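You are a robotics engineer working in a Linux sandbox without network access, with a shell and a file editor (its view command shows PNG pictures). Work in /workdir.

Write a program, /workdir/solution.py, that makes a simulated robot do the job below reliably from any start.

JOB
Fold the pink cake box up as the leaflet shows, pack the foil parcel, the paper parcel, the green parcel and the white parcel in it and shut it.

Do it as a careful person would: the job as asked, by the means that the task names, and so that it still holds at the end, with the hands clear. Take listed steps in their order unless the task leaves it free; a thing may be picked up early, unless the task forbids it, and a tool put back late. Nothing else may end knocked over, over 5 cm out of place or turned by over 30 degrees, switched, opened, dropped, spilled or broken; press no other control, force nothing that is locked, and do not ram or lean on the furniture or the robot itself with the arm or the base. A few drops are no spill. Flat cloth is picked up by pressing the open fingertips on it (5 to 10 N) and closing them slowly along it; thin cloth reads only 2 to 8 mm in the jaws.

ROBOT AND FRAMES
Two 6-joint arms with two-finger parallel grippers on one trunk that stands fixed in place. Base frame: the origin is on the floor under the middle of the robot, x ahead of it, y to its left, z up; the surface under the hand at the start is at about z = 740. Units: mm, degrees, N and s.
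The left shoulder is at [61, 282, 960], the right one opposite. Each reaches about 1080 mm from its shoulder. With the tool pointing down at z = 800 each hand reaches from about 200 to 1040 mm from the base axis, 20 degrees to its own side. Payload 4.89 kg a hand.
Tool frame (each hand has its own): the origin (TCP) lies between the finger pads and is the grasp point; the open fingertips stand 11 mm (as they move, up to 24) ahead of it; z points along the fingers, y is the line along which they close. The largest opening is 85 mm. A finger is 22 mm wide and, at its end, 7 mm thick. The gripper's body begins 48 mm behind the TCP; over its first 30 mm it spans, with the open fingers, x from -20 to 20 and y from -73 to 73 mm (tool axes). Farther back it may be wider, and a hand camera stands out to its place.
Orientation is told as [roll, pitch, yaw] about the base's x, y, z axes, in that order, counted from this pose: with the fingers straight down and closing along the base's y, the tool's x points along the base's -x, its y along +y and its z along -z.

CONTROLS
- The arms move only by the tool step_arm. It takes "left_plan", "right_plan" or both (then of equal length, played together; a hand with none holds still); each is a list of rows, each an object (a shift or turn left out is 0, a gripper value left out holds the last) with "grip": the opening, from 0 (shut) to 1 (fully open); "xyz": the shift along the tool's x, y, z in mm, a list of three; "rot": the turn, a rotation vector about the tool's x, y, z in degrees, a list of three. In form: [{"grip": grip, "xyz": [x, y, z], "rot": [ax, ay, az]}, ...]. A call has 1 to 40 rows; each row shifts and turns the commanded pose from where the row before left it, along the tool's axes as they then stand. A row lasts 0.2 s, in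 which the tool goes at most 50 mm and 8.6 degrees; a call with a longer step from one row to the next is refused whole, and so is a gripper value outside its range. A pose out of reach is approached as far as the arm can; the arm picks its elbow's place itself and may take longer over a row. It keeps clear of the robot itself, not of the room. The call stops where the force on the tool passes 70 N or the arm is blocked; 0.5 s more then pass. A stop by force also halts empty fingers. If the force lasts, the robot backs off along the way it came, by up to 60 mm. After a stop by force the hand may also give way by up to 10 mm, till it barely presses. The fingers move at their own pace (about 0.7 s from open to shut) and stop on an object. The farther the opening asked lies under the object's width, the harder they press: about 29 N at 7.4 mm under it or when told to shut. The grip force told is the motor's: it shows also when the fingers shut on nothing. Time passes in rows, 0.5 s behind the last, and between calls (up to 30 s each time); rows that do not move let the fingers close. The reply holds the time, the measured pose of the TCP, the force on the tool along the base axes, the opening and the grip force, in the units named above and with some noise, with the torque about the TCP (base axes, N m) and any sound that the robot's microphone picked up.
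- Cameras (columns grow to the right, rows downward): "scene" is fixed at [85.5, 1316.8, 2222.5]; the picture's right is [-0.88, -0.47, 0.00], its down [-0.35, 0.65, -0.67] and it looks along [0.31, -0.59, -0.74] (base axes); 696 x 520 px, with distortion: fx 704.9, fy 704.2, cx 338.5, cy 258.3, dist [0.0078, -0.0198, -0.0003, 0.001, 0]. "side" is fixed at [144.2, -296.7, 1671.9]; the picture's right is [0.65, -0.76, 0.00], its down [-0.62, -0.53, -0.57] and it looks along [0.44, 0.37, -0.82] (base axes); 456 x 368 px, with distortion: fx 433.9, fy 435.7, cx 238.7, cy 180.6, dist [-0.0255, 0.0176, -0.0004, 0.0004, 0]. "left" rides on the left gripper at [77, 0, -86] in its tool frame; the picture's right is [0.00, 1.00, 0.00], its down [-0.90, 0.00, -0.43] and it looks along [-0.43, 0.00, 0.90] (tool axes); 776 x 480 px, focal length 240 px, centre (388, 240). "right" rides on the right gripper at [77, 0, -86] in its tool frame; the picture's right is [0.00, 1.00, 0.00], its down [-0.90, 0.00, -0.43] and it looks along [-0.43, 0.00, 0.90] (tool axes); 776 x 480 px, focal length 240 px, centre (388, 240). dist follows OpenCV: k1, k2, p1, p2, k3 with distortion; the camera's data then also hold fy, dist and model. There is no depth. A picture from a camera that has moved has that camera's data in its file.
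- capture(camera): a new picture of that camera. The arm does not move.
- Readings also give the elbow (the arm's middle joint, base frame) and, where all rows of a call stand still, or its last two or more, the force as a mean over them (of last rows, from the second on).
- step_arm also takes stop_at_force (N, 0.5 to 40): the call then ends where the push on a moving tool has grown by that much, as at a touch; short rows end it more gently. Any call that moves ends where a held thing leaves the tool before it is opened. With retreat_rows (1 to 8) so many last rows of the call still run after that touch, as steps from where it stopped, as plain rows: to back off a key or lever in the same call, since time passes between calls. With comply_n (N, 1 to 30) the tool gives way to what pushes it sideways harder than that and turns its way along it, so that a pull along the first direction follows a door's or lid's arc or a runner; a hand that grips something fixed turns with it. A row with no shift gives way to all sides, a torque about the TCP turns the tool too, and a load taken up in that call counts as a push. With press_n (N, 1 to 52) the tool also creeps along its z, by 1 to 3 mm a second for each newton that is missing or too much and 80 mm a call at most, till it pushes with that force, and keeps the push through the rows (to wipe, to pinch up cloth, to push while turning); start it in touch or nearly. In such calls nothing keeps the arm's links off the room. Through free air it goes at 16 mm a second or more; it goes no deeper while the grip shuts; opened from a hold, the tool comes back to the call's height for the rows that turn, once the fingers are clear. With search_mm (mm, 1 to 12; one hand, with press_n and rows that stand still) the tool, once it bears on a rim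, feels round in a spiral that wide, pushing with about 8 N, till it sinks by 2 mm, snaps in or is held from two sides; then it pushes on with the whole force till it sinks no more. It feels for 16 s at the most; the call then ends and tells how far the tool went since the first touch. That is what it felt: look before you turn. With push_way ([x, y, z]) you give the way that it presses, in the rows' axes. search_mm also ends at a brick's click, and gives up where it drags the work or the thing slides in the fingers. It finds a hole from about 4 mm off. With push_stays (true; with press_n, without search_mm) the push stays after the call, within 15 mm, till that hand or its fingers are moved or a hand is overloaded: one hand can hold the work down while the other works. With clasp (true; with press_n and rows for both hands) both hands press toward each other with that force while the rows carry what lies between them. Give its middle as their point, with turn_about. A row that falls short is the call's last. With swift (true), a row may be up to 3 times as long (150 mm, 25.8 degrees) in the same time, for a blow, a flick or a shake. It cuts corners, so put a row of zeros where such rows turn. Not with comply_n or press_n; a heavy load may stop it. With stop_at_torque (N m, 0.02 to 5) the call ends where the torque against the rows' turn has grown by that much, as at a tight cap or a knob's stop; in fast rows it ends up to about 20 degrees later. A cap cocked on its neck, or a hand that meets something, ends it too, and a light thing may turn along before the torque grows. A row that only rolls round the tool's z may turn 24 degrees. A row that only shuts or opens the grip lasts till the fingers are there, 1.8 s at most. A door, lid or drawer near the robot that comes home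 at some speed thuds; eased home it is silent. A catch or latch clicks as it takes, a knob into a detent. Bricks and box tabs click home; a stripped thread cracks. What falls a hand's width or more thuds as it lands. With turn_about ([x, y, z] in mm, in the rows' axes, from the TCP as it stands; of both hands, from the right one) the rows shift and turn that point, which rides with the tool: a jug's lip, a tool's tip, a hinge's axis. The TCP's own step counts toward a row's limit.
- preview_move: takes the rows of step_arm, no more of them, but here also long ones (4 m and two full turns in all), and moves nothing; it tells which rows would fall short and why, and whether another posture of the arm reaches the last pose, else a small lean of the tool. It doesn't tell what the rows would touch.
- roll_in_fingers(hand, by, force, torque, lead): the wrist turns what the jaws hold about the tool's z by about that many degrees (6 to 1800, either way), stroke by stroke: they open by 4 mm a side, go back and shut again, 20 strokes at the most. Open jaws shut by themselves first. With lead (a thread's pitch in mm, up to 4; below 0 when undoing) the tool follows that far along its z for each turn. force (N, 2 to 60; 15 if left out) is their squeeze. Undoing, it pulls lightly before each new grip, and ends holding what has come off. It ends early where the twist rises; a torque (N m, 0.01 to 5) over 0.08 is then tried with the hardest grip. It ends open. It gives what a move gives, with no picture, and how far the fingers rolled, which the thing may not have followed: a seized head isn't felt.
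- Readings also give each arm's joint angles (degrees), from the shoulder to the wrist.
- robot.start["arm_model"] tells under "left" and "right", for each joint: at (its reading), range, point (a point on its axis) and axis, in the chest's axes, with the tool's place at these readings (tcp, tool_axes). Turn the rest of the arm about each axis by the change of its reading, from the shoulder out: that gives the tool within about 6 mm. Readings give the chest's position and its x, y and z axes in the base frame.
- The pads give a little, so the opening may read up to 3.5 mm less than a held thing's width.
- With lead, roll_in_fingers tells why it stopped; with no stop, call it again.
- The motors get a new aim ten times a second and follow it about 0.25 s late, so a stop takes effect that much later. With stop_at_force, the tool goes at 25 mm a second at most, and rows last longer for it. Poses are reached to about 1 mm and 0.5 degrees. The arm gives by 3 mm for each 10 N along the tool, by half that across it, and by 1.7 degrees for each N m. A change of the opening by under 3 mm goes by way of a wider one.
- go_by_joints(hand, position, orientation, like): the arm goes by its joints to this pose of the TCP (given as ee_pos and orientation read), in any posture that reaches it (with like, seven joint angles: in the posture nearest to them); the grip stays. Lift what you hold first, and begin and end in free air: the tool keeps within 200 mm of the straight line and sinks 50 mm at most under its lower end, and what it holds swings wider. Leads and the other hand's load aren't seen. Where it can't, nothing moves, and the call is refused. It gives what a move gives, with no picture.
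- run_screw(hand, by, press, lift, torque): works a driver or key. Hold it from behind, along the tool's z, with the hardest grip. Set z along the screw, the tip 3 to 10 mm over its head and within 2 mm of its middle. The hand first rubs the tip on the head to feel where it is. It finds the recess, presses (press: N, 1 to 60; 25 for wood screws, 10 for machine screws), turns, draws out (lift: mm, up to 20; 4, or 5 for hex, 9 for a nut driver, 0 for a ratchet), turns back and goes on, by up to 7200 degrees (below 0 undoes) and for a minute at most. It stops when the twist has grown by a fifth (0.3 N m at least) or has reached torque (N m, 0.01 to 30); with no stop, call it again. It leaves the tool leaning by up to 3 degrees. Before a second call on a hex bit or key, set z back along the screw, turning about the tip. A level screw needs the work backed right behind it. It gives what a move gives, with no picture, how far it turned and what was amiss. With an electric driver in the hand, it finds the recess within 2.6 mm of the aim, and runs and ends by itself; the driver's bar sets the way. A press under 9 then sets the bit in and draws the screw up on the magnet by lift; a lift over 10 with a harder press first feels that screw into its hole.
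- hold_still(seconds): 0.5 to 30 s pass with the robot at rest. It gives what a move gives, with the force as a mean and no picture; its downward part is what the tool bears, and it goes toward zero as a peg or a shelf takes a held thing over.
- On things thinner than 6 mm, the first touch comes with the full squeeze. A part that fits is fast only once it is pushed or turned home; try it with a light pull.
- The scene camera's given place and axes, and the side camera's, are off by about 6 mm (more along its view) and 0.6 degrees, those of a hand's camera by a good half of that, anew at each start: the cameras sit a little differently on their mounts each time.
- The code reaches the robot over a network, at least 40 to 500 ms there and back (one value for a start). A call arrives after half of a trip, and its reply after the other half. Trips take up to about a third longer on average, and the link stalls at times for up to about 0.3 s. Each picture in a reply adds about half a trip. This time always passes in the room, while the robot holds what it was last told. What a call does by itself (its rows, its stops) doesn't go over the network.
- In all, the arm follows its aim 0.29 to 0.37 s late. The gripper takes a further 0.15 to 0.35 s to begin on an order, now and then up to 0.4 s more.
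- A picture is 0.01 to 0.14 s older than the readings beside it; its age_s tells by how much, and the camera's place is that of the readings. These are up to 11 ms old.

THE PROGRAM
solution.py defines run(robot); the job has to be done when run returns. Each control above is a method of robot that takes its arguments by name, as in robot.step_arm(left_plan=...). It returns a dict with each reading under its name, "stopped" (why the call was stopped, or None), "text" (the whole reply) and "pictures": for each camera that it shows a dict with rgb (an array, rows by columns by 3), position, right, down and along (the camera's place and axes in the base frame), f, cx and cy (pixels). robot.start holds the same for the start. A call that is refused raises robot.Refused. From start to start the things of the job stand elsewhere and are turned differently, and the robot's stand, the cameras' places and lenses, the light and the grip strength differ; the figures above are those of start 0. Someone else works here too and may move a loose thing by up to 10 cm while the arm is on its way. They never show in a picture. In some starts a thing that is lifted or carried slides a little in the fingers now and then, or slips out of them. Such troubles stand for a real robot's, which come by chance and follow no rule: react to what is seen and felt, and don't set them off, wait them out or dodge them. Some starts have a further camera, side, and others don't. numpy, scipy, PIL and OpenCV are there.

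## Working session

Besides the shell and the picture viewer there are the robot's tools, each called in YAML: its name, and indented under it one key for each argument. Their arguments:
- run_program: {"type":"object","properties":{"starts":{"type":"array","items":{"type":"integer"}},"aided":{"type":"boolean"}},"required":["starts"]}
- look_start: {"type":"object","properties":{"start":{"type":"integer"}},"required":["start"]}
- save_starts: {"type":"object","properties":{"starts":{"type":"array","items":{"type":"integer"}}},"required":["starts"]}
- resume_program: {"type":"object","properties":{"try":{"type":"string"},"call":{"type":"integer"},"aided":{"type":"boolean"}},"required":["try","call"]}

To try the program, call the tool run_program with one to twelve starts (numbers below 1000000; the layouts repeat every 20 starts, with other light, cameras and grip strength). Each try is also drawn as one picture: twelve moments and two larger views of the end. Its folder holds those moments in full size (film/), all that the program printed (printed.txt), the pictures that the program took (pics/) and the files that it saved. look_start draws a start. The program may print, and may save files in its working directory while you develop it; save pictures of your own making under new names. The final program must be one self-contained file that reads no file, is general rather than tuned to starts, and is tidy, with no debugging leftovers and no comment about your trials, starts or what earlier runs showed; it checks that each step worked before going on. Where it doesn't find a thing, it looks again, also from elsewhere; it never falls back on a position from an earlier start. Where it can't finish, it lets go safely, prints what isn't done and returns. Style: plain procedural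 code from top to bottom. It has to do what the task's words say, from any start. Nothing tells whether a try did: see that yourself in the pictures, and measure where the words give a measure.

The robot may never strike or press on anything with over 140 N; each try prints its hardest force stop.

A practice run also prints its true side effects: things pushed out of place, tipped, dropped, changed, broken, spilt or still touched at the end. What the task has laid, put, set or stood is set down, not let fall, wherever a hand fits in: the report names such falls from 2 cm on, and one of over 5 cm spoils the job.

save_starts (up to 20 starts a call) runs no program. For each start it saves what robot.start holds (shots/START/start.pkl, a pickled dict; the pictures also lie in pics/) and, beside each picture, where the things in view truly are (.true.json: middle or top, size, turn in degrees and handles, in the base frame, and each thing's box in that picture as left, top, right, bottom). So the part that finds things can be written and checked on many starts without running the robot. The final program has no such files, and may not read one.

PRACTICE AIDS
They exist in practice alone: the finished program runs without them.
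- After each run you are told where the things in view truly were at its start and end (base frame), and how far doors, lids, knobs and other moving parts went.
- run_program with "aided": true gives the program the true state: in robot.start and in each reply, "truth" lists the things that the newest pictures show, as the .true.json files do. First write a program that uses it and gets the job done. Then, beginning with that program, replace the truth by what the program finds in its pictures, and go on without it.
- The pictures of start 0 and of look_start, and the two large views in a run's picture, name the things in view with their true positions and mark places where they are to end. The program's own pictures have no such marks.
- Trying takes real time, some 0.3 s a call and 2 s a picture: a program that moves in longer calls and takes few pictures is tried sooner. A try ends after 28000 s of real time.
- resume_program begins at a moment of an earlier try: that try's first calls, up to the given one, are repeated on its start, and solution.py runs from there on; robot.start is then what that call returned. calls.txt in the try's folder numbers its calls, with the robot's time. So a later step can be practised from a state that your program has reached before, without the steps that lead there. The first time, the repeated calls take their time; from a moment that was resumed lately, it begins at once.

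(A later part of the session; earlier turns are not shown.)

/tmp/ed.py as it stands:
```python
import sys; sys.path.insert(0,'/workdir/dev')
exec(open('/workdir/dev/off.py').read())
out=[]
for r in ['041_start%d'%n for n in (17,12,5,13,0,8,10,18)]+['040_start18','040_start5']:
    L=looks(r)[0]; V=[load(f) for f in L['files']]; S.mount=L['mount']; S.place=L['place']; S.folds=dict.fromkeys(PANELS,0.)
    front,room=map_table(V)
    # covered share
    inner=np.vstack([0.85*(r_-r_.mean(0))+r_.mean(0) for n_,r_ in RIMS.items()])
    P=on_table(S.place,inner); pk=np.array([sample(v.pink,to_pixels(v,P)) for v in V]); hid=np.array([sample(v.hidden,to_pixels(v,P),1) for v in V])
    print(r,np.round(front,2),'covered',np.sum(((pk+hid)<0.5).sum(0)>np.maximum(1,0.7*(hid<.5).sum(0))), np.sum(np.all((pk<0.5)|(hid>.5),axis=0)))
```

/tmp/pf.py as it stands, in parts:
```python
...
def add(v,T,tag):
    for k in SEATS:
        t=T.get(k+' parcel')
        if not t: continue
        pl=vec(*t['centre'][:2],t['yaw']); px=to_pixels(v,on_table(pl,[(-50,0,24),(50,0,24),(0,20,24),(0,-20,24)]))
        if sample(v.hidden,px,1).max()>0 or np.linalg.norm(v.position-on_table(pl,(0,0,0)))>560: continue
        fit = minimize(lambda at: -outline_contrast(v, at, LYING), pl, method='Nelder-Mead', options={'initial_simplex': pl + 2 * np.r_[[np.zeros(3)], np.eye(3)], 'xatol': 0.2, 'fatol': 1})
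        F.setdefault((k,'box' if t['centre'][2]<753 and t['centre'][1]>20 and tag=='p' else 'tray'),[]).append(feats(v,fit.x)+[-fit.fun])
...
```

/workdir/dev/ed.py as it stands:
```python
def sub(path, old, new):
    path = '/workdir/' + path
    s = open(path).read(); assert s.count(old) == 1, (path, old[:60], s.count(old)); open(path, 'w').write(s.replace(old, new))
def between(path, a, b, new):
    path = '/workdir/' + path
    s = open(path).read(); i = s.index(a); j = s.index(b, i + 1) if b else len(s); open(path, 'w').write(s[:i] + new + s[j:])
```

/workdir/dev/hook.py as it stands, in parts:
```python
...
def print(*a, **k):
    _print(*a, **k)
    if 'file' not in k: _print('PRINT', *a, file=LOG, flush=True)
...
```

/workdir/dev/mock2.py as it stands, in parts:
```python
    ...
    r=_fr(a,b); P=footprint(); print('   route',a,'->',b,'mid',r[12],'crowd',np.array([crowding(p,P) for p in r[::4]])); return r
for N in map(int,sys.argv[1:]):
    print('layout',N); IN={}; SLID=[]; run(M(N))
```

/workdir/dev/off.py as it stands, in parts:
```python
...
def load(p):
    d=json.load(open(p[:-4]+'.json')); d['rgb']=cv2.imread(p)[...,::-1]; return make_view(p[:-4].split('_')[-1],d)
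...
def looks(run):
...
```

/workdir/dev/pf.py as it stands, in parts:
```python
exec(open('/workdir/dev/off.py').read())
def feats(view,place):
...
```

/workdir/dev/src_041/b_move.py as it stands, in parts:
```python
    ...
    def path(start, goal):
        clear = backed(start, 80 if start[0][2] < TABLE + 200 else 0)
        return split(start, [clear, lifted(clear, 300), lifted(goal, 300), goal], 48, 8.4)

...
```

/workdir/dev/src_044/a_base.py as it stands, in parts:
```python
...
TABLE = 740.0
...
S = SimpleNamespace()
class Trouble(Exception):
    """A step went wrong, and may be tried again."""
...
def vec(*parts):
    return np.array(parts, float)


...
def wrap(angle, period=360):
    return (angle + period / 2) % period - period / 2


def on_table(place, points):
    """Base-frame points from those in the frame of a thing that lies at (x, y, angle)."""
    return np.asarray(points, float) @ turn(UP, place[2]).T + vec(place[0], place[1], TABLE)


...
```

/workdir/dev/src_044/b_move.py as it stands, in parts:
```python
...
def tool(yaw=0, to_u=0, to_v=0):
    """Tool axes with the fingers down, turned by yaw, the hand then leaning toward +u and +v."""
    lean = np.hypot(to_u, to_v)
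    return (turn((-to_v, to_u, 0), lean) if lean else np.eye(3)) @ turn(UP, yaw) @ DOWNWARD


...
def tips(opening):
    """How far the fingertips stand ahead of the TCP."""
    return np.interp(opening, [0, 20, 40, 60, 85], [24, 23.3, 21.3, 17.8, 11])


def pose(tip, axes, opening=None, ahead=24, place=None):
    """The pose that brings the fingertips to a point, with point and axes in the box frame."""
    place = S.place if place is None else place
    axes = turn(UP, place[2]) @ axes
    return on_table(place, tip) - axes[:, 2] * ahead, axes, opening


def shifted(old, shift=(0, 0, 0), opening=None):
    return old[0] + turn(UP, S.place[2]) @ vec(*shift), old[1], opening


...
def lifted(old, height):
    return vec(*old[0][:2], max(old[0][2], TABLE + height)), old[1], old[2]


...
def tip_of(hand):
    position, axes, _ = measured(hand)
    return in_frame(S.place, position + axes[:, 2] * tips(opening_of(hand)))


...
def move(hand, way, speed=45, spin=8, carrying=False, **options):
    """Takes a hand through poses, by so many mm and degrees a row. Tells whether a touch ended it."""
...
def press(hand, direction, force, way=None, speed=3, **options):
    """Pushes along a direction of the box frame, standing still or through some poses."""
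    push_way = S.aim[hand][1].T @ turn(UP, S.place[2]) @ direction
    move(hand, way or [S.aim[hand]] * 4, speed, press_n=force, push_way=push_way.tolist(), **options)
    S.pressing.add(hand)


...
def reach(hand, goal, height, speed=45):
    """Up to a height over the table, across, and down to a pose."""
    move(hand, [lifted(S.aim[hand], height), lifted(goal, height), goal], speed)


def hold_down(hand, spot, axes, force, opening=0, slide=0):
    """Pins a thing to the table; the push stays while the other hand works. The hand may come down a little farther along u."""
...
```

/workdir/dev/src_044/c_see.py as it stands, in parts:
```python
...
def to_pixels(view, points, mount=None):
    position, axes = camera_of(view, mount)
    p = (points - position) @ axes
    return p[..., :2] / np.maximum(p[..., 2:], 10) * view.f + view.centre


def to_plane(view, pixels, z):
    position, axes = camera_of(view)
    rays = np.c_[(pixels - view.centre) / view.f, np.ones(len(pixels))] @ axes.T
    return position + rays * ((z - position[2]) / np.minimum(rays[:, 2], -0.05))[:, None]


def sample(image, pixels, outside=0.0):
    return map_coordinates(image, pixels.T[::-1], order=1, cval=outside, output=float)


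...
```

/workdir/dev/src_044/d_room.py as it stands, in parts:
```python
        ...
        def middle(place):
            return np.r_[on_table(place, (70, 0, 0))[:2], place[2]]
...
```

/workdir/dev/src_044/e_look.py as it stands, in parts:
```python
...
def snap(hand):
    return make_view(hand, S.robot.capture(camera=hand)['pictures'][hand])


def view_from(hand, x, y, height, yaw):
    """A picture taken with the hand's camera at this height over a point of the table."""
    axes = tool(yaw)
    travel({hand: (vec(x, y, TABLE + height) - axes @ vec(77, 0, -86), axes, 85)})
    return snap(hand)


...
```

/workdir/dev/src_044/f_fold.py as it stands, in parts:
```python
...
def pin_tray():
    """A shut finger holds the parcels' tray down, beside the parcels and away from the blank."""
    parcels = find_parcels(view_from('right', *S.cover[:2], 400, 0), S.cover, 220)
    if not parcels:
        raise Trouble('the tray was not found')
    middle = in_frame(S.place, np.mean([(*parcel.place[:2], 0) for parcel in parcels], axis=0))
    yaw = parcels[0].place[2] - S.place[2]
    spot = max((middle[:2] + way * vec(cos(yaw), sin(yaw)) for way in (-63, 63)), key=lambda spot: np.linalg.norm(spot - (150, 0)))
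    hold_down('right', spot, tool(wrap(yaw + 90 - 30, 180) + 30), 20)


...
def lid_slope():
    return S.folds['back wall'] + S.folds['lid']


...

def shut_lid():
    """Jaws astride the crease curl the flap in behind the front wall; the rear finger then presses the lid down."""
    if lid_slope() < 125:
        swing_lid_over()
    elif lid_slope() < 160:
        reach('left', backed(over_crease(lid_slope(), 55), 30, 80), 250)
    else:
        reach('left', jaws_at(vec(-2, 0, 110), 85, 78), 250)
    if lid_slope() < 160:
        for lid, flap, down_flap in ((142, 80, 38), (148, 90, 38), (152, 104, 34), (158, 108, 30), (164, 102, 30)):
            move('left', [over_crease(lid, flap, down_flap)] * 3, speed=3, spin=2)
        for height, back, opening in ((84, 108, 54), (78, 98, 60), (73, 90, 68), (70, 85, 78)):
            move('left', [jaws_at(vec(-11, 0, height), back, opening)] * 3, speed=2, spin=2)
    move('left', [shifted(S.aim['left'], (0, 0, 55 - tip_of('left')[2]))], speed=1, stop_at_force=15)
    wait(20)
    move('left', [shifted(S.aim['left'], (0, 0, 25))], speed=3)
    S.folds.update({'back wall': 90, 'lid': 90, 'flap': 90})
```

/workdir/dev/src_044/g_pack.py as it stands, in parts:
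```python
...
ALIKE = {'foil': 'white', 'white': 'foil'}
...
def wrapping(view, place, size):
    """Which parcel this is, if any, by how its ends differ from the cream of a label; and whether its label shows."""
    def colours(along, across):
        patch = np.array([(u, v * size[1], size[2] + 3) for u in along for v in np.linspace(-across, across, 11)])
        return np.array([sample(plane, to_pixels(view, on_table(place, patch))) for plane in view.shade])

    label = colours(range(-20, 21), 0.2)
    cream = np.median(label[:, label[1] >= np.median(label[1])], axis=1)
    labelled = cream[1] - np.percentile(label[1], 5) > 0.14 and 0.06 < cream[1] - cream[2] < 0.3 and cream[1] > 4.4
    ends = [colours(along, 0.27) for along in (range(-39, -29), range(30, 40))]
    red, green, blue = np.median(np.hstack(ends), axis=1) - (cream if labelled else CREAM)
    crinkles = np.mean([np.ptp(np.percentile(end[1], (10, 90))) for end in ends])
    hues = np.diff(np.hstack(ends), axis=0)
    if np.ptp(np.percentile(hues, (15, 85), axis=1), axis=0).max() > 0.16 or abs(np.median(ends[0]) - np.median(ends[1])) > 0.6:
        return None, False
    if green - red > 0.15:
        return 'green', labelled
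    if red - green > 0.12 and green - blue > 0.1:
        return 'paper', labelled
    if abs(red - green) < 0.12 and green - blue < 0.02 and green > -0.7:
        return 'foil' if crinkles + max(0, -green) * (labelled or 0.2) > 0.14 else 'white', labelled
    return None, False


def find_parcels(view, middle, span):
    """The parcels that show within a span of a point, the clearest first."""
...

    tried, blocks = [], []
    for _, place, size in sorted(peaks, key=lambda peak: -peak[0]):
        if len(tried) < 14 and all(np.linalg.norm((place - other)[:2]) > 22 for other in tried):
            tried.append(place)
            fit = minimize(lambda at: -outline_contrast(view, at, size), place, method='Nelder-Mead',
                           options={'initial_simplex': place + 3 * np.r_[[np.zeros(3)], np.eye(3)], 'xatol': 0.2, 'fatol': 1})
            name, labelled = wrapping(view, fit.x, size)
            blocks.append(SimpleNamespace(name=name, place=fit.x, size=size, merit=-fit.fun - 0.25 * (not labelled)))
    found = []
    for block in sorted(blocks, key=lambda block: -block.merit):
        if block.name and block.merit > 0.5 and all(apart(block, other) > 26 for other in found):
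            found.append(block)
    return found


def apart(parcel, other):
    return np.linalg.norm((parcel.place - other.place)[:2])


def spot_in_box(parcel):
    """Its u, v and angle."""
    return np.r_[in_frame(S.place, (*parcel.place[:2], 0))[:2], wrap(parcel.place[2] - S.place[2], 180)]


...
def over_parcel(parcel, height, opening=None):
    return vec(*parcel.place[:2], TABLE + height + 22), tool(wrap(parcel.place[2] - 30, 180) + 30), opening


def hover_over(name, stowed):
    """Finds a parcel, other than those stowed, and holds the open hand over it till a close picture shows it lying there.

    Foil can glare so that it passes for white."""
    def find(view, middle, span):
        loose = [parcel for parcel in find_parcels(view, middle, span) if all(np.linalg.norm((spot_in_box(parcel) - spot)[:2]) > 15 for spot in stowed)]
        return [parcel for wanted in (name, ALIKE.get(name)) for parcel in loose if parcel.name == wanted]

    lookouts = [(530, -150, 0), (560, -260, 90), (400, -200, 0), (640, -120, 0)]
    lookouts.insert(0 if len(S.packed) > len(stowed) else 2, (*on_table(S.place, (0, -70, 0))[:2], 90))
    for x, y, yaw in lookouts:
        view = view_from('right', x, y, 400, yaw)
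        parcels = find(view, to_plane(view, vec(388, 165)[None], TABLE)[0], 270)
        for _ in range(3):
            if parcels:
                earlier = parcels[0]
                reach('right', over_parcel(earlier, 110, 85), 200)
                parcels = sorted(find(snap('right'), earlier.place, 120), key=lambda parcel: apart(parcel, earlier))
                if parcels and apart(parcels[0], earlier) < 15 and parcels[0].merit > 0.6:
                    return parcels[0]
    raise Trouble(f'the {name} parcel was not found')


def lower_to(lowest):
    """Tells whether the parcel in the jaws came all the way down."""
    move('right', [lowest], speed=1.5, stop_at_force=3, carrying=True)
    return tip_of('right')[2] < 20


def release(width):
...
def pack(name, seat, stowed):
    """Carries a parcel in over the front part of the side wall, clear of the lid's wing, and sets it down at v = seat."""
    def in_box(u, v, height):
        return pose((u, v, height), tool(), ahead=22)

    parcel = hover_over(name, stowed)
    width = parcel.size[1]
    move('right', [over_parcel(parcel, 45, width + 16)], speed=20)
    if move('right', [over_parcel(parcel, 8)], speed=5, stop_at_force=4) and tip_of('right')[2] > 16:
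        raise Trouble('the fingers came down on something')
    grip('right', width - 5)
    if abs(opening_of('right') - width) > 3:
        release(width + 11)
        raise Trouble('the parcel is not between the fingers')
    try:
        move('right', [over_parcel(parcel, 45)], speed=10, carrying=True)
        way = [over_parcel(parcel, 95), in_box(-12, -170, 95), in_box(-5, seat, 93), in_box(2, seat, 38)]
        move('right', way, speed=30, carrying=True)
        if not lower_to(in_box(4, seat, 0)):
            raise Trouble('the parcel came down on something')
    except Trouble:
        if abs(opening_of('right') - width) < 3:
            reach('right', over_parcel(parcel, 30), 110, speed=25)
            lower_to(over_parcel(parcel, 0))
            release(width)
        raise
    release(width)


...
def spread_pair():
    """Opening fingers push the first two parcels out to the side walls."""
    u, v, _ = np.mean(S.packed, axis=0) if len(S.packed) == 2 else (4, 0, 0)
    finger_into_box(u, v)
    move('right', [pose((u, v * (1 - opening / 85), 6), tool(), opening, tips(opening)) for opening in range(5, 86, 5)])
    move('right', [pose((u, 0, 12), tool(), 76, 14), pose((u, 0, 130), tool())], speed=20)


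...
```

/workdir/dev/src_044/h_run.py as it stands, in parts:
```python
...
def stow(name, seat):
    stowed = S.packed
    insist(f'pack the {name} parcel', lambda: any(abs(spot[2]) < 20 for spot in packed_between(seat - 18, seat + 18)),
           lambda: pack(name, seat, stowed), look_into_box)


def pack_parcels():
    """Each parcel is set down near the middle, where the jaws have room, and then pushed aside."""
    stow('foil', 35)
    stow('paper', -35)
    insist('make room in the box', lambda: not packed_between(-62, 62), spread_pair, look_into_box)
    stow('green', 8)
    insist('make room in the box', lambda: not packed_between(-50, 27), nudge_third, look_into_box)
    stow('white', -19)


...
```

```bash
cd /workdir; cat > /tmp/e.py <<'E'
exec(open('/workdir/dev/ed.py').read())
sub('src/b_move.py','''    S.pressing.add(hand)
''','''    if options.get('push_stays'):
        S.pressing.add(hand)
''')
sub('src/f_fold.py','''hold_down('right', spot, tool(wrap(yaw + 90 - 30, 180) + 30), 20)''','''hold_down('right', spot, tool(wrap(yaw + 90 - 30, 180) + 30), 9)''')
sub('src/f_fold.py','''def shut_lid():''','''def back_up_box():
    """A shut finger behind the back wall keeps the box from sliding away while the flap is curled."""
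    axes = tool(-90, 40, -35)
    reach('right', pose((135, -170, 70), axes, 0), 150)
    move('right', [pose((100, -20, 45), axes)], speed=20)
    move('right', [pose((76, 0, 38), axes)], speed=4)


def shut_lid():''')
sub('src/f_fold.py','''    if lid_slope() < 160:
        for lid''','''    if lid_slope() < 160:
        back_up_box()
        for lid''')
sub('src/g_pack.py','''    if np.ptp(np.percentile(hues, (15, 85), axis=1), axis=0).max() > 0.16 or abs(np.median(ends[0]) - np.median(ends[1])) > 0.6:
        return None, False
    if green - red > 0.15:
        return 'green', labelled
    if red - green > 0.12 and green - blue > 0.1:
        return 'paper', labelled
    if abs(red - green) < 0.12 and green - blue < 0.02 and green > -0.7:
        return 'foil' if crinkles + max(0, -green) * (labelled or 0.2) > 0.14 else 'white', labelled
    return None, False
''','''    if np.ptp(np.percentile(hues, (15, 85), axis=1), axis=0).max() < 0.16:
        if green - red > 0.15:
            return 'green', labelled
        if red - green > 0.12 and green - blue > 0.1:
            return 'paper', labelled
        if abs(red - green) < 0.12 and green - blue < 0.02 and green > -0.9:
            return 'foil' if crinkles + max(0, -green) * (0.5 if labelled else 0.2) > 0.15 else 'white', labelled
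    return 'unknown' if labelled else None, labelled
''')
sub('src/g_pack.py','''all(apart(block, other) > 26 for other in found):''','''not any(overlap(block, other) for other in found):''')
sub('src/g_pack.py','''merit=-fit.fun - 0.25 * (not labelled)))''','''merit=-fit.fun - 0.25 * (not labelled) - 0.1 * (name == 'unknown')))''')
sub('src/g_pack.py','''def apart(parcel, other):''','''def overlap(parcel, other):
    spine = [(u, 0, 0) for u in range(-28, 29, 7)]
    return np.linalg.norm(on_table(parcel.place, spine)[:, None] - on_table(other.place, spine), axis=2).min() < 22


def apart(parcel, other):''')
between('src/g_pack.py','''def hover_over(''','''def lower_to(''','''def hover_over(name, stowed):
    """Finds a parcel, other than those stowed, and holds the open hand over it till a close picture shows it lying there.

    Foil and white paper can pass for each other, from afar above all."""
    def find(view, middle, span, names):
        loose = [parcel for parcel in find_parcels(view, middle, span) if all(np.linalg.norm((spot_in_box(parcel) - spot)[:2]) > 15 for spot in stowed)]
        return [parcel for wanted in names for parcel in loose if parcel.name == wanted]

    def close_look(parcel, names):
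        for _ in range(3):
            reach('right', over_parcel(parcel, 110, 85), 200)
            seen = min(find(snap('right'), parcel.place, 120, names), key=lambda seen: apart(seen, parcel), default=None)
            if not seen or apart(seen, parcel) < 15 and seen.merit > 0.6:
                return seen
            parcel = seen

    alike = [name, ALIKE.get(name)]
    lookouts = [(530, -150, 0), (560, -260, 90), (400, -200, 0), (640, -120, 0)]
    lookouts.insert(0 if len(S.packed) > len(stowed) else 2, (*on_table(S.place, (0, -70, 0))[:2], 90))
    for count, (x, y, yaw) in enumerate(lookouts):
        view = view_from('right', x, y, 400, yaw)
        for parcel in find(view, to_plane(view, vec(388, 165)[None], TABLE)[0], 270, alike)[:2]:
            parcel = close_look(parcel, [name] if name == 'foil' and count < 2 else alike)
            if parcel:
                return parcel
    raise Trouble(f'the {name} parcel was not found')


''')
sub('src/g_pack.py','''    try:
        move('right', [over_parcel(parcel, 45)], speed=10, carrying=True)
        way = [over_parcel(parcel, 95), in_box(-12, -170, 95), in_box(-5, seat, 93), in_box(2, seat, 38)]
        move('right', way, speed=30, carrying=True)
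''','''    way = [over_parcel(parcel, 95), in_box(-12, -170, 95), in_box(-5, seat, 93)]
    try:
        move('right', [over_parcel(parcel, 45)], speed=10, carrying=True)
        move('right', way + [in_box(2, seat, 38)], speed=30, carrying=True)
''')
sub('src/g_pack.py','''            reach('right', over_parcel(parcel, 30), 110, speed=25)
''','''            u, v, _ = tip_of('right')
            way_back = way[::-1] if abs(u) < 66 and abs(v) < 160 else way[:1]
            move('right', [lifted(S.aim['right'], 115), *way_back, over_parcel(parcel, 30)], speed=25)
''')
sub('src/g_pack.py','''    move('right', [pose((u, v * (1 - opening / 85), 6), tool(), opening, tips(opening)) for opening in range(5, 86, 5)])
    move('right', [pose((u, 0, 12), tool(), 76, 14), pose((u, 0, 130), tool())], speed=20)''','''    move('right', [pose((u, np.interp(opening, [0, 82], [v, 1.5]), 6), tool(), opening, tips(opening)) for opening in range(7, 83, 5)])
    move('right', [pose((u, 1.5, 12), tool(), 73, 14), pose((u, 1.5, 130), tool())], speed=20)''')
sub('src/h_run.py',"stow('white', -19)","stow('white', -18)")
E
python3 /tmp/e.py; cat > /tmp/pt2.py <<'E'
import sys
exec(open('/workdir/dev/off.py').read())
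import collections
C=collections.Counter()
def rep(tag,v,T,middle,span):
    PP=find_parcels(v,middle,span); used=set()
    for p in PP:
        d={k:np.linalg.norm(p.place[:2]-T[k+' parcel']['centre'][:2]) for k in ("foil","paper","green","white") if k+' parcel' in T}
        k=min(d,key=d.get) if d else None
        if k is None or d[k]>9: print(tag,span,'FALSE',p.name,p.place.round(),round(p.merit,2),k and round(d[k]))
        else:
            used.add(k); C[span,'ok' if k==p.name else k+'>'+p.name]+=1
    for k in ("foil","paper","green","white"):
        t=T.get(k+' parcel')
        if t and k not in used:
            pl=vec(*t['centre'][:2],t['yaw']); px=to_pixels(v,on_table(pl,[(-50,0,24),(50,0,24),(0,20,24),(0,-20,24)]))
            if sample(v.hidden,px,1).max()==0 and np.linalg.norm(pl[:2]-middle[:2])<span-10: print(tag,span,'MISS',k)
for r in sys.argv[1:]:
    for l in looks(r):
        S.mount=l['mount']
        if l['name']=='parcels': rep(f"{r}:{l['call']}",load(l['files'][0]),l['T'],*l['args'])
        if l['name']=='survey': rep(r+':s',load(l['files'][0]),l['T'],vec(580,-150),271)
print(sorted(C.items()))
E
(python3 /tmp/pt2.py $(cd runs; ls -d 044_start{10,21,23,24,25,26}) > /tmp/o1 &  python3 /tmp/pt2.py $(cd runs; ls -d 044_start{27,31,33,35,36,39} 043_*) > /tmp/o2; wait); cat /tmp/o1 /tmp/o2 | cut -c1-330
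```

```text
044_start10:373 270 MISS paper
044_start10:387 270 MISS paper
044_start10:419 270 MISS paper
044_start21:s 271 FALSE foil [ 759. -118.   94.] 0.99 11
044_start21:s 271 FALSE unknown [ 587. -418.  104.] 0.54 283
044_start21:s 271 MISS foil
044_start21:393 270 MISS paper
044_start21:425 270 FALSE unknown [ 470. -390.    5.] 0.51 391
044_start21:425 270 MISS paper
044_start21:445 270 MISS paper
044_start21:453 270 FALSE unknown [ 440. -414.   99.] 0.65 495
044_start21:453 270 FALSE unknown [ 411. -431.  105.] 0.55 515
044_start23:s 271 FALSE unknown [ 490. -365.  101.] 0.65 225
044_start23:s 271 FALSE unknown [ 458. -381.  102.] 0.62 259
044_start23:325 270 FALSE unknown [ 503. -390.   86.] 0.65 235
044_start23:325 270 FALSE unknown [ 640. -408.   60.] 0.6 203
044_start23:345 270 FALSE unknown [ 504. -391.   86.] 0.65 235
044_start23:345 270 FALSE unknown [ 641. -408.   60.] 0.61 203
044_start24:s 271 FALSE foil [ 650. -237.   36.] 0.7 24
044_start24:323 270 FALSE unknown [ 460. -387.    8.] 0.51 243
044_start24:333 270 FALSE unknown [ 460. -431.  104.] 0.55 271
044_start24:333 270 FALSE unknown [ 502. -414.  102.] 0.5 228
044_start24:433 270 MISS paper
044_start24:447 270 MISS paper
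044_start24:461 270 MISS paper
044_start24:475 270 MISS paper
044_start25:s 271 FALSE paper [ 665. -192.   61.] 0.53 28
044_start25:s 271 FALSE unknown [ 464. -404.  120.] 0.53 269
044_start25:330 120 FALSE green [ 640. -187.   80.] 0.51 9
044_start25:380 270 MISS paper
044_start25:412 270 FALSE unknown [ 475. -412.   86.] 0.55 272
044_start25:412 270 MISS paper
044_start26:372 270 MISS paper
044_start26:404 270 MISS paper
[((110, 'ok'), 81), ((110, 'white>foil'), 1), ((120, 'foil>unknown'), 1), ((120, 'green>unknown'), 1), ((120, 'ok'), 68), ((120, 'white>foil'), 2), ((270, 'foil>unknown'), 1), ((270, 'foil>white'), 4), ((270, 'ok'), 86), ((271, 'foil>white'), 1), ((271, 'ok'), 21)]
043_start32:s 271 FALSE unknown [ 491. -363.   99.] 0.67 294
043_start32:s 271 FALSE unknown [ 459. -380.  101.] 0.61 327
044_start27:323 270 FALSE unknown [ 457. -312.   82.] 0.59 139
044_start27:325 120 FALSE green [ 553. -141.   14.] 0.51 13
044_start27:375 270 MISS paper
044_start27:407 270 FALSE unknown [ 445. -310.   92.] 0.54 148
044_start27:407 270 MISS paper
044_start31:s 271 FALSE unknown [ 506. -391.   92.] 0.58 146
044_start31:s 271 FALSE unknown [ 507. -396.   95.] 0.61 151
044_start31:335 270 FALSE unknown [ 504. -389.   87.] 0.66 145
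044_start31:345 270 FALSE unknown [ 497. -386.  100.] 0.68 144
044_start31:345 270 FALSE unknown [ 431. -465.  103.] 0.58 242
044_start31:365 270 FALSE unknown [ 504. -390.   87.] 0.67 146
044_start31:397 270 FALSE unknown [ 504. -390.   88.] 0.66 146
044_start31:397 270 MISS paper
044_start31:429 270 FALSE unknown [ 503. -389.   88.] 0.66 145
044_start31:429 270 MISS paper
044_start31:431 120 FALSE unknown [ 507. -364.   91.] 0.52 119
044_start33:402 270 MISS paper
044_start33:434 270 MISS paper
044_start35:s 271 FALSE unknown [ 424. -349.   86.] 0.53 102
044_start35:s 271 FALSE unknown [ 424. -349.   87.] 0.53 102
044_start35:409 270 MISS paper
044_start35:443 270 MISS paper
044_start36:373 270 MISS paper
044_start36:405 270 MISS paper
044_start39:s 271 FALSE foil [ 545. -419.   92.] 0.75 226
044_start39:s 271 FALSE unknown [ 504. -410.  102.] 0.61 252
044_start39:345 270 FALSE unknown [ 541. -414.   97.] 0.65 225
044_start39:377 270 FALSE unknown [ 541. -413.   96.] 0.66 225
044_start39:377 270 MISS paper
044_start39:409 270 MISS paper
044_start39:426 270 FALSE foil [ 533. -408.   15.] 0.57 225
044_start39:426 270 MISS paper
[((110, 'foil>white'), 2), ((110, 'ok'), 91), ((120, 'ok'), 54), ((120, 'white>foil'), 1), ((220, 'ok'), 16), ((270, 'ok'), 69), ((271, 'ok'), 114)]
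```

```bash
cd /workdir; cat > /tmp/e.py <<'E'
exec(open('/workdir/dev/ed.py').read())
sub('src/g_pack.py','''        return [parcel for wanted in names for parcel in loose if parcel.name == wanted]
''','''        return sorted((parcel for parcel in loose if parcel.name in names), key=lambda parcel: 0.1 * (parcel.name != name) - parcel.merit)
''')
sub('src/g_pack.py',"270, alike)[:2]:","270, alike)[:3]:")
sub('src/g_pack.py',"seen.merit > 0.6:","seen.merit > 0.65:")
E
python3 /tmp/e.py; sed -n 1,200p dev/mock.py | grep -nE "gap|def |print" | head -30; timeout 500 python3 dev/mock2.py 0 15 2>&1 | grep -v route | cut -c1-200
```

```text
6:def leafd(p,start):
11:    def __init__(s,start):
24:    def out(s):
29:    def step_arm(s,left_plan=None,right_plan=None,**kw):
31:        def warn(k,v,*m):
46:                g=kin.gap2(C['left'],C['right'])
47:                if g[0]<8: warn("gap",*g)
49:                    g=kin.selfgap(C[h])
57:        if W: print('call',s.n+1,W)
59:    def hold_still(s,seconds): return s.out()
60:    def capture(s,camera): s.n+=1; return dict(pictures={camera:s.start['pictures'][camera]},truth=s.start['truth'])
64:    runpy.run_path('/workdir/solution.py')['run'](Mock(int(sys.argv[1]))); print('mock ok')
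layout 0
While trying to pack the green parcel: the parcel came down on something
While trying to pack the white parcel: the parcel came down on something
   shut the lid | view_from 12 {'right joint': (1, 2)}
The box is folded, packed and shut.
layout 15
   fold in the left ears | fold_ear 179 {'left leaflet': (9, 'cam')}
   fold in the left ears | fold_ear 180 {'left leaflet': (9, 'cam')}
While trying to pack the green parcel: the parcel came down on something
While trying to pack the white parcel: the parcel came down on something
The box is folded, packed and shut.
```

```bash
cd /workdir; sed -n 24,60p dev/mock.py; git diff --no-index --stat dev/src_044 src | tail -5
```

```text
    def out(s):
        s.n+=1
        for h,(p,R) in s.P.items():
            s.r[h+'_ee_pos']=list(p); s.r[h+'_orientation']=list(Rot.from_matrix(R@R0).as_euler('xyz',degrees=True)); s.r[h+'_joint angles']=list(np.insert(s.q[h],2,0))
        return dict(s.r,text='time: 0',stopped=None,pictures={})
    def step_arm(s,left_plan=None,right_plan=None,**kw):
        plans={h:p for h,p in(('left',left_plan),('right',right_plan)) if p}; n=len(list(plans.values())[0]); assert n<=40; W={}
        def warn(k,v,*m):
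            if k not in W or v<W[k][0]: W[k]=(round(float(v)),*m)
        for i in range(n):
            for h,pl in plans.items():
                row=pl[i]; p,R=s.P[h]; d=np.array(row.get('xyz',[0,0,0.])); w=np.array(row.get('rot',[0,0,0.]))
                assert np.linalg.norm(d)<=50 and (np.linalg.norm(w)<=8.6 or np.linalg.norm(w[:2])<1e-3),(d,w)
                if kw.get('stop_at_force',9)<4.5 and i>n*(0.8 if kw['stop_at_force']==3 and n>19 else 0.6): continue
                s.P[h]=(p+R@d,R@Rot.from_rotvec(w,degrees=True).as_matrix())
                if 'grip' in row: assert 0<=row['grip']<=1; s.r[h+'_width']=85*row['grip']
                s.q[h],e,m=kin.ik(h,*s.P[h],s.q[h])
                if e>1: warn(h+' reach',-e)
                if m.min()<4: warn(h+' joint',m.min(),int(m.argmin()))
                if abs(np.sin(np.radians(s.q[h][4])))<0.25: warn(h+' wrist-sing',s.q[h][4])
            if i%2==0 or i==n-1 or max(np.linalg.norm(pl[i]['xyz']) for pl in plans.values())>20:
                C={h:kin.capsules(h,s.q[h],s.r[h+'_width']) for h in s.P}
                g=kin.gap2(C['left'],C['right'])
                if g[0]<8: warn("gap",*g)
                for h in plans:
                    g=kin.selfgap(C[h])
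                    if g[0]<40: warn(h+' self',*g)
                    wx=min(min(C[h][k][0][0],C[h][k][1][0]) for k in('w1','w2','w3'))
                    if wx<168: warn(h+' wristx',wx)
                    g=min((leafd(p,s.no)-c[2],k) for k,c in C[h].items() for p in np.linspace(c[0],c[1],5))
                    if g[0]<15: warn(h+' leaflet',*g)
                    g=kin.low(C[h])
                    if g[0]<5: warn(h+' low',*g)
        if W: print('call',s.n+1,W)
        return s.out()
    def hold_still(s,seconds): return s.out()
    def capture(s,camera): s.n+=1; return dict(pictures={camera:s.start['pictures'][camera]},truth=s.start['truth'])bash: git: command not found
```

```bash
cd /workdir; sed 's/^for N in map/_lt=lower_to\ndef lower_to(p):\n    a=tip_of("right"); r=_lt(p); print("   lower",a,tip_of("right"),opening_of("right"),np.linalg.norm(S.aim["right"][0]-measured("right")[0])); return r\nfor N in map/' dev/mock2.py > /tmp/m3.py; timeout 500 python3 /tmp/m3.py 0 2>&1 | grep -v route | cut -c1-200; grep -n "range\|LIM" dev/kin.py | head
```

```text
layout 0
   lower [ 2. 35. 48.] [ 3. 35. 17.] 35 0.14605393886771686
   lower [  2. -34.  48.] [  4. -34.  17.] 35 0.4340864895847437
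   lower [ 2.  9. 51.] [ 4.  9. 20.] 35 0.6296980075636838
   lower [   4. -378.   30.] [   4. -378.    5.] 35 0.3009964963474049
While trying to pack the green parcel: the parcel came down on something
   lower [ 2.  9. 49.] [ 4.  8. 17.] 35 0.4570446614796874
   lower [  2. -17.  52.] [  4. -17.  20.] 35 0.797658191450698
   lower [ -22. -434.   30.] [ -23. -434.    4.] 35 0.3971805466443382
While trying to pack the white parcel: the parcel came down on something
   lower [  2. -17.  49.] [  4. -17.  18.] 35 0.5753283785653437
   shut the lid | view_from 12 {'right joint': (1, 2)}
The box is folded, packed and shut.
16:    for it in range(60):
22:    rg=np.array(_M[h]['range'])[IDX]
```

```bash
cd /workdir; python3 - <<'E'
import sys; sys.path.insert(0,'dev'); import kin
print(kin.IDX, [kin._M['right']['range'][i] for i in kin.IDX])
E
sed 's/^for N in map/_tr=travel\ndef travel(g):\n    a=S.reply["right_joint angles"]; _tr(g)\n    if WHAT[0].startswith("shut"): print("   q",np.array(a),np.array(S.reply["right_joint angles"]))\nfor N in map/' dev/mock2.py > /tmp/m3.py; timeout 500 python3 /tmp/m3.py 0 2>&1 | grep -E "q |shut" | cut -c1-200
```

```text
[0, 1, 3, 4, 5, 6] [[-170.0, 170.0], [-95.0, 112.0], [2.0, 164.0], [-66.0, 273.0], [-170.0, 170.0], [-175.0, 175.0]]
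   shut the lid | view_from 12 {'right joint': (1, 2)}
   q [23. 65.  0. 39. 66. 50. 88.] [ 15.  -8.   0. 104.  96.  90.  15.]
   q [ 15.  -8.   0. 104.  96.  90.  15.] [ 35.  21.   0.  82. 103.  90. -55.]
   q [ 35.  21.   0.  82. 103.  90. -55.] [ 15.  -8.   0. 104.  96.  90.  15.]
The box is folded, packed and shut.
```

```bash
cd /workdir; cat > /tmp/e.py <<'E'
exec(open('/workdir/dev/ed.py').read())
between('src/f_fold.py','def back_up_box():','def shut_lid():','''def behind_box():
    """The right hand's way to the middle of the back wall."""
    return [pose((110, -170, 70), tool(-90, 15, -35), 0), pose((100, -20, 45), tool(-90, 33, -38)), pose((76, 0, 38), tool(-90, 33, -38))]


''')
between('src/f_fold.py','''    if lid_slope() < 160:
        back_up_box()''','''        for lid, flap, down''','''    aside, near, behind = behind_box()
    reach('right', aside, 150)
    move('right', [near], speed=20)
    move('right', [behind], speed=4)
    if lid_slope() < 160:
''')
sub('src/f_fold.py','''    move('left', [shifted(S.aim['left'], (0, 0, 25))], speed=3)
''','''    move('left', [shifted(S.aim['left'], (0, 0, 25))], speed=3)
    move('right', [near, aside], speed=20)
''')
sub('src/f_fold.py','''def behind_box():
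    """The right hand's way to the middle of the back wall."""
    return [pose((110, -170, 70), tool(-90, 15, -35), 0), pose((100, -20, 45), tool(-90, 33, -38)), pose((76, 0, 38), tool(-90, 33, -38))]


''','')
sub('src/f_fold.py','''    aside, near, behind = behind_box()
    reach('right', aside, 150)
    move('right', [near], speed=20)
    move('right', [behind], speed=4)
''','''    # A shut finger behind the back wall keeps the box from sliding away.
    aside, near = pose((110, -170, 70), tool(-90, 15, -35), 0), pose((100, -20, 45), tool(-90, 33, -38))
    reach('right', aside, 150)
    move('right', [near], speed=20)
    move('right', [shifted(near, (-24, 20, -7))], speed=4)
''')
E
python3 /tmp/e.py; sed -n '/^def shut_lid/,$p' src/f_fold.py; sed 's/^for N in map/_tr=travel\ndef travel(g):\n    a=S.reply["right_joint angles"]; _tr(g)\n    if WHAT[0].startswith("shut"): print("   q",np.array(a),np.array(S.reply["right_joint angles"]))\n_w=wait\ndef wait(t):\n    if WHAT[0].startswith("shut"): print("   q",np.array(S.reply["right_joint angles"]), kin.gap2(*[kin.capsules(h,S.robot.q[h],S.reply[h+"_width"]) for h in ("left","right")]))\nfor N in map/' dev/mock2.py > /tmp/m3.py; timeout 500 python3 /tmp/m3.py 0 15 2>&1 | grep -E "q |shut" | cut -c1-200
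```

```text
def shut_lid():
    """Jaws astride the crease curl the flap in behind the front wall; the rear finger then presses the lid down."""
    if lid_slope() < 125:
        swing_lid_over()
    elif lid_slope() < 160:
        reach('left', backed(over_crease(lid_slope(), 55), 30, 80), 250)
    else:
        reach('left', jaws_at(vec(-2, 0, 110), 85, 78), 250)
    # A shut finger behind the back wall keeps the box from sliding away.
    aside, near = pose((110, -170, 70), tool(-90, 15, -35), 0), pose((100, -20, 45), tool(-90, 33, -38))
    reach('right', aside, 150)
    move('right', [near], speed=20)
    move('right', [shifted(near, (-24, 20, -7))], speed=4)
    if lid_slope() < 160:
        for lid, flap, down_flap in ((142, 80, 38), (148, 90, 38), (152, 104, 34), (158, 108, 30), (164, 102, 30)):
            move('left', [over_crease(lid, flap, down_flap)] * 3, speed=3, spin=2)
        for height, back, opening in ((84, 108, 54), (78, 98, 60), (73, 90, 68), (70, 85, 78)):
            move('left', [jaws_at(vec(-11, 0, height), back, opening)] * 3, speed=2, spin=2)
    move('left', [shifted(S.aim['left'], (0, 0, 55 - tip_of('left')[2]))], speed=1, stop_at_force=15)
    wait(20)
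    move('left', [shifted(S.aim['left'], (0, 0, 25))], speed=3)
    move('right', [near, aside], speed=20)
    S.folds.update({'back wall': 90, 'lid': 90, 'flap': 90})
   q [26. 57.  0. 63. 93. 46. 95.] (np.float64(55.377876501199566), 'knuckle', 'knuckle')
   q [ 10.  38.   0.  80. 101.  55.  85.] [ 15.  -8.   0. 104.  96.  90.  15.]
   q [ 15.  -8.   0. 104.  96.  90.  15.] [ 35.  21.   0.  82. 103.  90. -55.]
   q [ 35.  21.   0.  82. 103.  90. -55.] [ 15.  -8.   0. 104.  96.  90.  15.]
The box is folded, packed and shut.
   q [  7.  17.   0.  91. 108.  90.   7.] [31. 15.  0. 73. 88. 90. 31.]
   q [31. 15.  0. 73. 88. 90. 31.] [ 35.  26.   0.  57.  83.  90. -55.]
   q [ 35.  26.   0.  57.  83.  90. -55.] [  35.   37.    0.   41.   78.   90. -135.]
   q [  35.   37.    0.   41.   78.   90. -135.] [ 15.  -8.   0. 104.  96.  90.  15.]
   q [ 15.  -8.   0. 104.  96.  90.  15.] [ 15.  -8.   0. 104.  96.  90.  15.]
   q [ 15.  -8.   0. 104.  96.  90.  15.] [ 15.  -8.   0. 104.  96.  90.  15.]
   q [26. 56.  0. 65. 94. 46. 95.] (np.float64(55.42709086904496), 'knuckle', 'knuckle')
   q [ 10.  37.   0.  82. 102.  55.  85.] [ 15.  -8.   0. 104.  96.  90.  15.]
   q [ 15.  -8.   0. 104.  96.  90.  15.] [ 35.  20.   0.  83. 104.  90. -55.]
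   q [ 35.  20.   0.  83. 104.  90. -55.] [ 15.  -8.   0. 104.  96.  90.  15.]
The box is folded, packed and shut.
```

```bash
cd /workdir; ./mk; python3 -m py_compile solution.py && echo ok
```

```text
ok
```

run_program:
  starts: [23,24,25,33,40,42,48,49,52,54,57,58]
  aided: true

```text
start 23: the program ran to its end; ended at 1613 s after 545 calls; force stops 0; side effects: none; picture: runs/045_start23/film.png
truly, at the start (base frame, mm): pink cake box middle [491.0, 273.0, 741.0], turned -84.0 degrees; foil parcel middle [670.0, -20.0, 754.0], turned 171.0 degrees; pink cake box inside top [495.0, 274.0, 742.0], turned -84.0 degrees; paper parcel middle [662.0, -82.0, 754.0], turned 170.0 degrees; green parcel middle [655.0, -143.0, 754.0], turned 169.0 degrees; white parcel middle [648.0, -205.0, 754.0], turned 168.0 degrees; pink cake box left back ear middle [572.0, 416.0, 741.0], turned to 0.0 degrees (shut 90.0, open 0.0); pink cake box back wall middle [588.0, 284.0, 741.0], turned to -0.0 degrees (shut 90.0, open 0.0); pink cake box left lid wing middle [673.0, 416.0, 741.0], turned to 0.0 degrees (shut 90.0, open 0.0); pink cake box lid middle [684.0, 295.0, 741.0], turned to 0.0 degrees (shut 90.0, open 0.0); pink cake box left outer wall middle [475.0, 411.0, 741.0], turned to 0.0 degrees (shut 90.0, open 0.0); serving tray middle [658.0, -112.0, 745.0], turned 170.0 degrees; pink cake box left wall top middle [472.0, 445.0, 741.0], turned to 0.0 degrees (shut 90.0, open 0.0); pink cake box left inner wall middle [468.0, 478.0, 741.0], turned to 0.0 degrees (shut 90.0, open 0.0); pink cake box tuck flap middle [778.0, 305.0, 741.0], turned to -0.0 degrees (shut 90.0, open 0.0); pink cake box left front ear middle [380.0, 395.0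, 741.0], turned to -0.0 degrees (shut 90.0, open 0.0)
truly, at the end (base frame, mm): pink cake box middle [425.0, 275.0, 741.0], turned -61.0 degrees; foil parcel middle [389.0, 338.0, 752.0], turned -150.0 degrees; pink cake box inside top [429.0, 277.0, 742.0], turned -61.0 degrees; paper parcel middle [460.0, 209.0, 752.0], turned -152.0 degrees; green parcel middle [405.0, 307.0, 752.0], turned -150.0 degrees; white parcel middle [435.0, 258.0, 752.0], turned -151.0 degrees; pink cake box left lid wing middle [392.0, 370.0, 857.0], turned to 86.8 degrees (shut 90.0, open 0.0); pink cake box left wall top middle [376.0, 366.0, 805.0], turned to 83.3 degrees (shut 90.0, open 0.0); serving tray middle [658.0, -112.0, 745.0], turned 170.0 degrees; pink cake box tuck flap middle [412.0, 268.0, 927.0], turned to 61.9 degrees (shut 90.0, open 0.0); pink cake box left back ear middle [407.0, 383.0, 771.0], turned to 89.6 degrees (shut 90.0, open 0.0); pink cake box lid middle [460.0, 294.0, 865.0], turned to 21.7 degrees (shut 90.0, open 0.0); red tea towel middle [458.0, -452.0, 758.0], its own corners [[450.0, -553.0, 741.0], [399.0, -440.0, 743.0], [418.0, -353.0, 745.0], [564.0, -444.0, 741.0]], 21% lying open; pink cake box left outer wall middle [374.0, 368.0, 773.0], turned to 89.6 degrees (shut 90.0, open 0.0); pink cake box left inner wall middle [377.0, 364.0, 774.0], turned to 96.0 degrees (shut 90.0, open 0.0)
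truly, parts that move: pink cake box left back ear turns from 90 (shut) to 0 (open) degrees: 0 at the start, -27.6 to 140.7 on the way, 89.6 at the end; pink cake box back wall turns from 90 (shut) to 0 (open) degrees: -0 at the start, -0.1 to 155.7 on the way, 91.2 at the end; pink cake box left lid wing turns from 90 (shut) to 0 (open) degrees: 0 at the start, 0 to 145.2 on the way, 86.8 at the end; pink cake box lid turns from 90 (shut) to 0 (open) degrees: 0 at the start, -53.8 to 47.8 on the way, 21.7 at the end; pink cake box left outer wall turns from 90 (shut) to 0 (open) degrees: 0 at the start, -0.1 to 90.4 on the way, 89.6 at the end; pink cake box left wall top turns from 90 (shut) to 0 (open) degrees: 0 at the start, -0.6 to 88 on the way, 83.3 at the end; pink cake box left inner wall turns from 90 (shut) to 0 (open) degrees: 0 at the start, 0 to 130.5 on the way, 96 at the end; pink cake box tuck flap turns from 90 (shut) to 0 (open) degrees: -0 at the start, -9.4 to 104 on the way, 61.9 at the end
While trying to pack the foil parcel: the parcel came down on something
While trying to shut the lid: the right hand was stopped: out of reach
While letting go: the right hand was stopped: out of reach
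While trying to shut the lid: the right hand was stopped: out of reach
While letting go: the right hand was stopped: out of reach
While trying to shut the lid: the right hand was stopped: out of reach
While letting go: the right hand was stopped: out of reach
While trying to shut the lid: the right hand was stopped: out of reach
While letting go: the right hand was stopped: out of reach
Not done, nor what follows it: shut the lid

start 24: the program ran to its end; ended at 1443 s after 475 calls; force stops 0; side effects: none; picture: runs/045_start24/film.png
truly, at the start (base frame, mm): pink cake box middle [575.0, 193.0, 741.0], turned -113.0 degrees; foil parcel middle [546.0, -113.0, 754.0], turned -142.0 degrees; pink cake box inside top [579.0, 191.0, 742.0], turned -113.0 degrees; paper parcel middle [586.0, -160.0, 754.0], turned -143.0 degrees; green parcel middle [625.0, -208.0, 754.0], turned -144.0 degrees; white parcel middle [665.0, -255.0, 754.0], turned -145.0 degrees; blue dish cloth middle [690.0, -498.0, 759.0], its own corners [[785.0, -559.0, 743.0], [738.0, -467.0, 742.0], [653.0, -407.0, 741.0], [648.0, -608.0, 742.0]], 26% lying open; pink cake box back wall middle [665.0, 154.0, 741.0], turned to -0.0 degrees (shut 90.0, open 0.0); pink cake box left back ear middle [717.0, 277.0, 741.0], turned to 0.0 degrees (shut 90.0, open 0.0); pink cake box left outer wall middle [630.0, 320.0, 741.0], turned to 0.0 degrees (shut 90.0, open 0.0); pink cake box lid middle [754.0, 115.0, 741.0], turned to 0.0 degrees (shut 90.0, open 0.0); pink cake box front wall middle [486.0, 232.0, 741.0], turned to 0.0 degrees (shut 90.0, open 0.0); pink cake box left wall top middle [644.0, 351.0, 741.0], turned to 0.0 degrees (shut 90.0, open 0.0); pink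 cake box right back ear middle [611.0, 32.0, 741.0], turned to 0.0 degrees (shut 90.0, open 0.0); pink cake box right outer wall middle [521.0, 66.0, 741.0], turned to 0.0 degrees (shut 90.0, open 0.0); serving tray middle [605.0, -184.0, 745.0], turned -143.0 degrees
truly, at the end (base frame, mm): pink cake box middle [454.0, 152.0, 741.0], turned -78.0 degrees; foil parcel middle [441.0, 223.0, 752.0], turned -167.0 degrees; pink cake box inside top [458.0, 152.0, 742.0], turned -78.0 degrees; paper parcel middle [475.0, 77.0, 752.0], turned -169.0 degrees; green parcel middle [449.0, 189.0, 752.0], turned -167.0 degrees; white parcel middle [464.0, 133.0, 752.0], turned -168.0 degrees; pink cake box right wall top middle [475.0, 50.0, 805.0], turned to 81.9 degrees (shut 90.0, open 0.0); serving tray middle [605.0, -184.0, 745.0], turned -143.0 degrees; pink cake box right front ear middle [437.0, 42.0, 774.0], turned to 89.6 degrees (shut 90.0, open 0.0); pink cake box right outer wall middle [476.0, 48.0, 773.0], turned to 89.6 degrees (shut 90.0, open 0.0); pink cake box right lid wing middle [472.0, 56.0, 778.0], turned to 90.0 degrees (shut 90.0, open 0.0); pink cake box right inner wall middle [475.0, 53.0, 774.0], turned to 97.4 degrees (shut 90.0, open 0.0); pink cake box right back ear middle [510.0, 58.0, 771.0], turned to 89.6 degrees (shut 90.0, open 0.0); pink cake box lid middle [454.0, 152.0, 803.0], turned to 90.6 degrees (shut 90.0, open 0.0)
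truly, parts that move: pink cake box back wall turns from 90 (shut) to 0 (open) degrees: -0 at the start, -0.1 to 156.7 on the way, 91.2 at the end; pink cake box left back ear turns from 90 (shut) to 0 (open) degrees: 0 at the start, -30.1 to 138.6 on the way, 89.6 at the end; pink cake box left outer wall turns from 90 (shut) to 0 (open) degrees: 0 at the start, -0.1 to 90.7 on the way, 89.6 at the end; pink cake box lid turns from 90 (shut) to 0 (open) degrees: 0 at the start, -55.8 to 90.6 on the way, 90.6 at the end; pink cake box front wall turns from 90 (shut) to 0 (open) degrees: 0 at the start, 0 to 149.7 on the way, 84.7 at the end; pink cake box left wall top turns from 90 (shut) to 0 (open) degrees: 0 at the start, -0.6 to 89.2 on the way, 84.9 at the end; pink cake box right back ear turns from 90 (shut) to 0 (open) degrees: 0 at the start, -55.1 to 138.6 on the way, 89.6 at the end; pink cake box right outer wall turns from 90 (shut) to 0 (open) degrees: 0 at the start, -0.4 to 90.4 on the way, 89.6 at the end
While trying to pack the white parcel: the parcel is not between the fingers
The box is folded, packed and shut.

start 25: the program ran to its end; ended at 1565 s after 465 calls; force stops 0; side effects: none; picture: runs/045_start25/film.png
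truly, at the start (base frame, mm): pink cake box middle [451.0, 199.0, 741.0], turned -91.0 degrees; foil parcel middle [745.0, -232.0, 754.0], turned 65.0 degrees; pink cake box inside top [455.0, 199.0, 742.0], turned -91.0 degrees; paper parcel middle [688.0, -208.0, 754.0], turned 64.0 degrees; green parcel middle [632.0, -183.0, 754.0], turned 63.0 degrees; white parcel middle [575.0, -159.0, 754.0], turned 62.0 degrees; serving tray middle [660.0, -195.0, 745.0], turned 64.0 degrees; pink cake box lid middle [646.0, 196.0, 741.0], turned to 0.0 degrees (shut 90.0, open 0.0); pink cake box back wall middle [550.0, 197.0, 741.0], turned to -0.0 degrees (shut 90.0, open 0.0); pink cake box left lid wing middle [651.0, 318.0, 741.0], turned to 0.0 degrees (shut 90.0, open 0.0); pink cake box tuck flap middle [740.0, 194.0, 741.0], turned to -0.0 degrees (shut 90.0, open 0.0); pink cake box right lid wing middle [646.0, 74.0, 741.0], turned to 0.0 degrees (shut 90.0, open 0.0); pink cake box left back ear middle [550.0, 331.0, 741.0], turned to 0.0 degrees (shut 90.0, open 0.0); pink cake box right back ear middle [546.0, 64.0, 741.0], turned to 0.0 degrees (shut 90.0, open 0.0); blue dish cloth middle [640.0, -498.0, 759.0], its own corners [[735.0, -559.0, 743.0], [688.0, -467.0, 742.0], [603.0, -407.0, 741.0], [598.0, -608.0, 742.0]], 26% lying open; pink cake box left outer wall middle [454.0, 337.0, 741.0], turned to 0.0 degrees (shut 90.0, open 0.0)
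truly, at the end (base frame, mm): pink cake box middle [465.0, 149.0, 741.0], turned -79.0 degrees; foil parcel middle [455.0, 220.0, 752.0], turned 12.0 degrees; pink cake box inside top [469.0, 150.0, 742.0], turned -79.0 degrees; paper parcel middle [486.0, 74.0, 752.0], turned 11.0 degrees; green parcel middle [462.0, 185.0, 752.0], turned 12.0 degrees; white parcel middle [474.0, 129.0, 752.0], turned 11.0 degrees; pink cake box right wall top middle [485.0, 47.0, 805.0], turned to 86.0 degrees (shut 90.0, open 0.0); pink cake box right front ear middle [447.0, 40.0, 774.0], turned to 89.6 degrees (shut 90.0, open 0.0); pink cake box right lid wing middle [482.0, 53.0, 778.0], turned to 89.1 degrees (shut 90.0, open 0.0); pink cake box right outer wall middle [486.0, 45.0, 773.0], turned to 89.6 degrees (shut 90.0, open 0.0); pink cake box right inner wall middle [485.0, 50.0, 774.0], turned to 93.3 degrees (shut 90.0, open 0.0); pink cake box right back ear middle [520.0, 54.0, 771.0], turned to 89.6 degrees (shut 90.0, open 0.0); serving tray middle [660.0, -195.0, 745.0], turned 64.0 degrees; pink cake box lid middle [465.0, 149.0, 803.0], turned to 90.7 degrees (shut 90.0, open 0.0)
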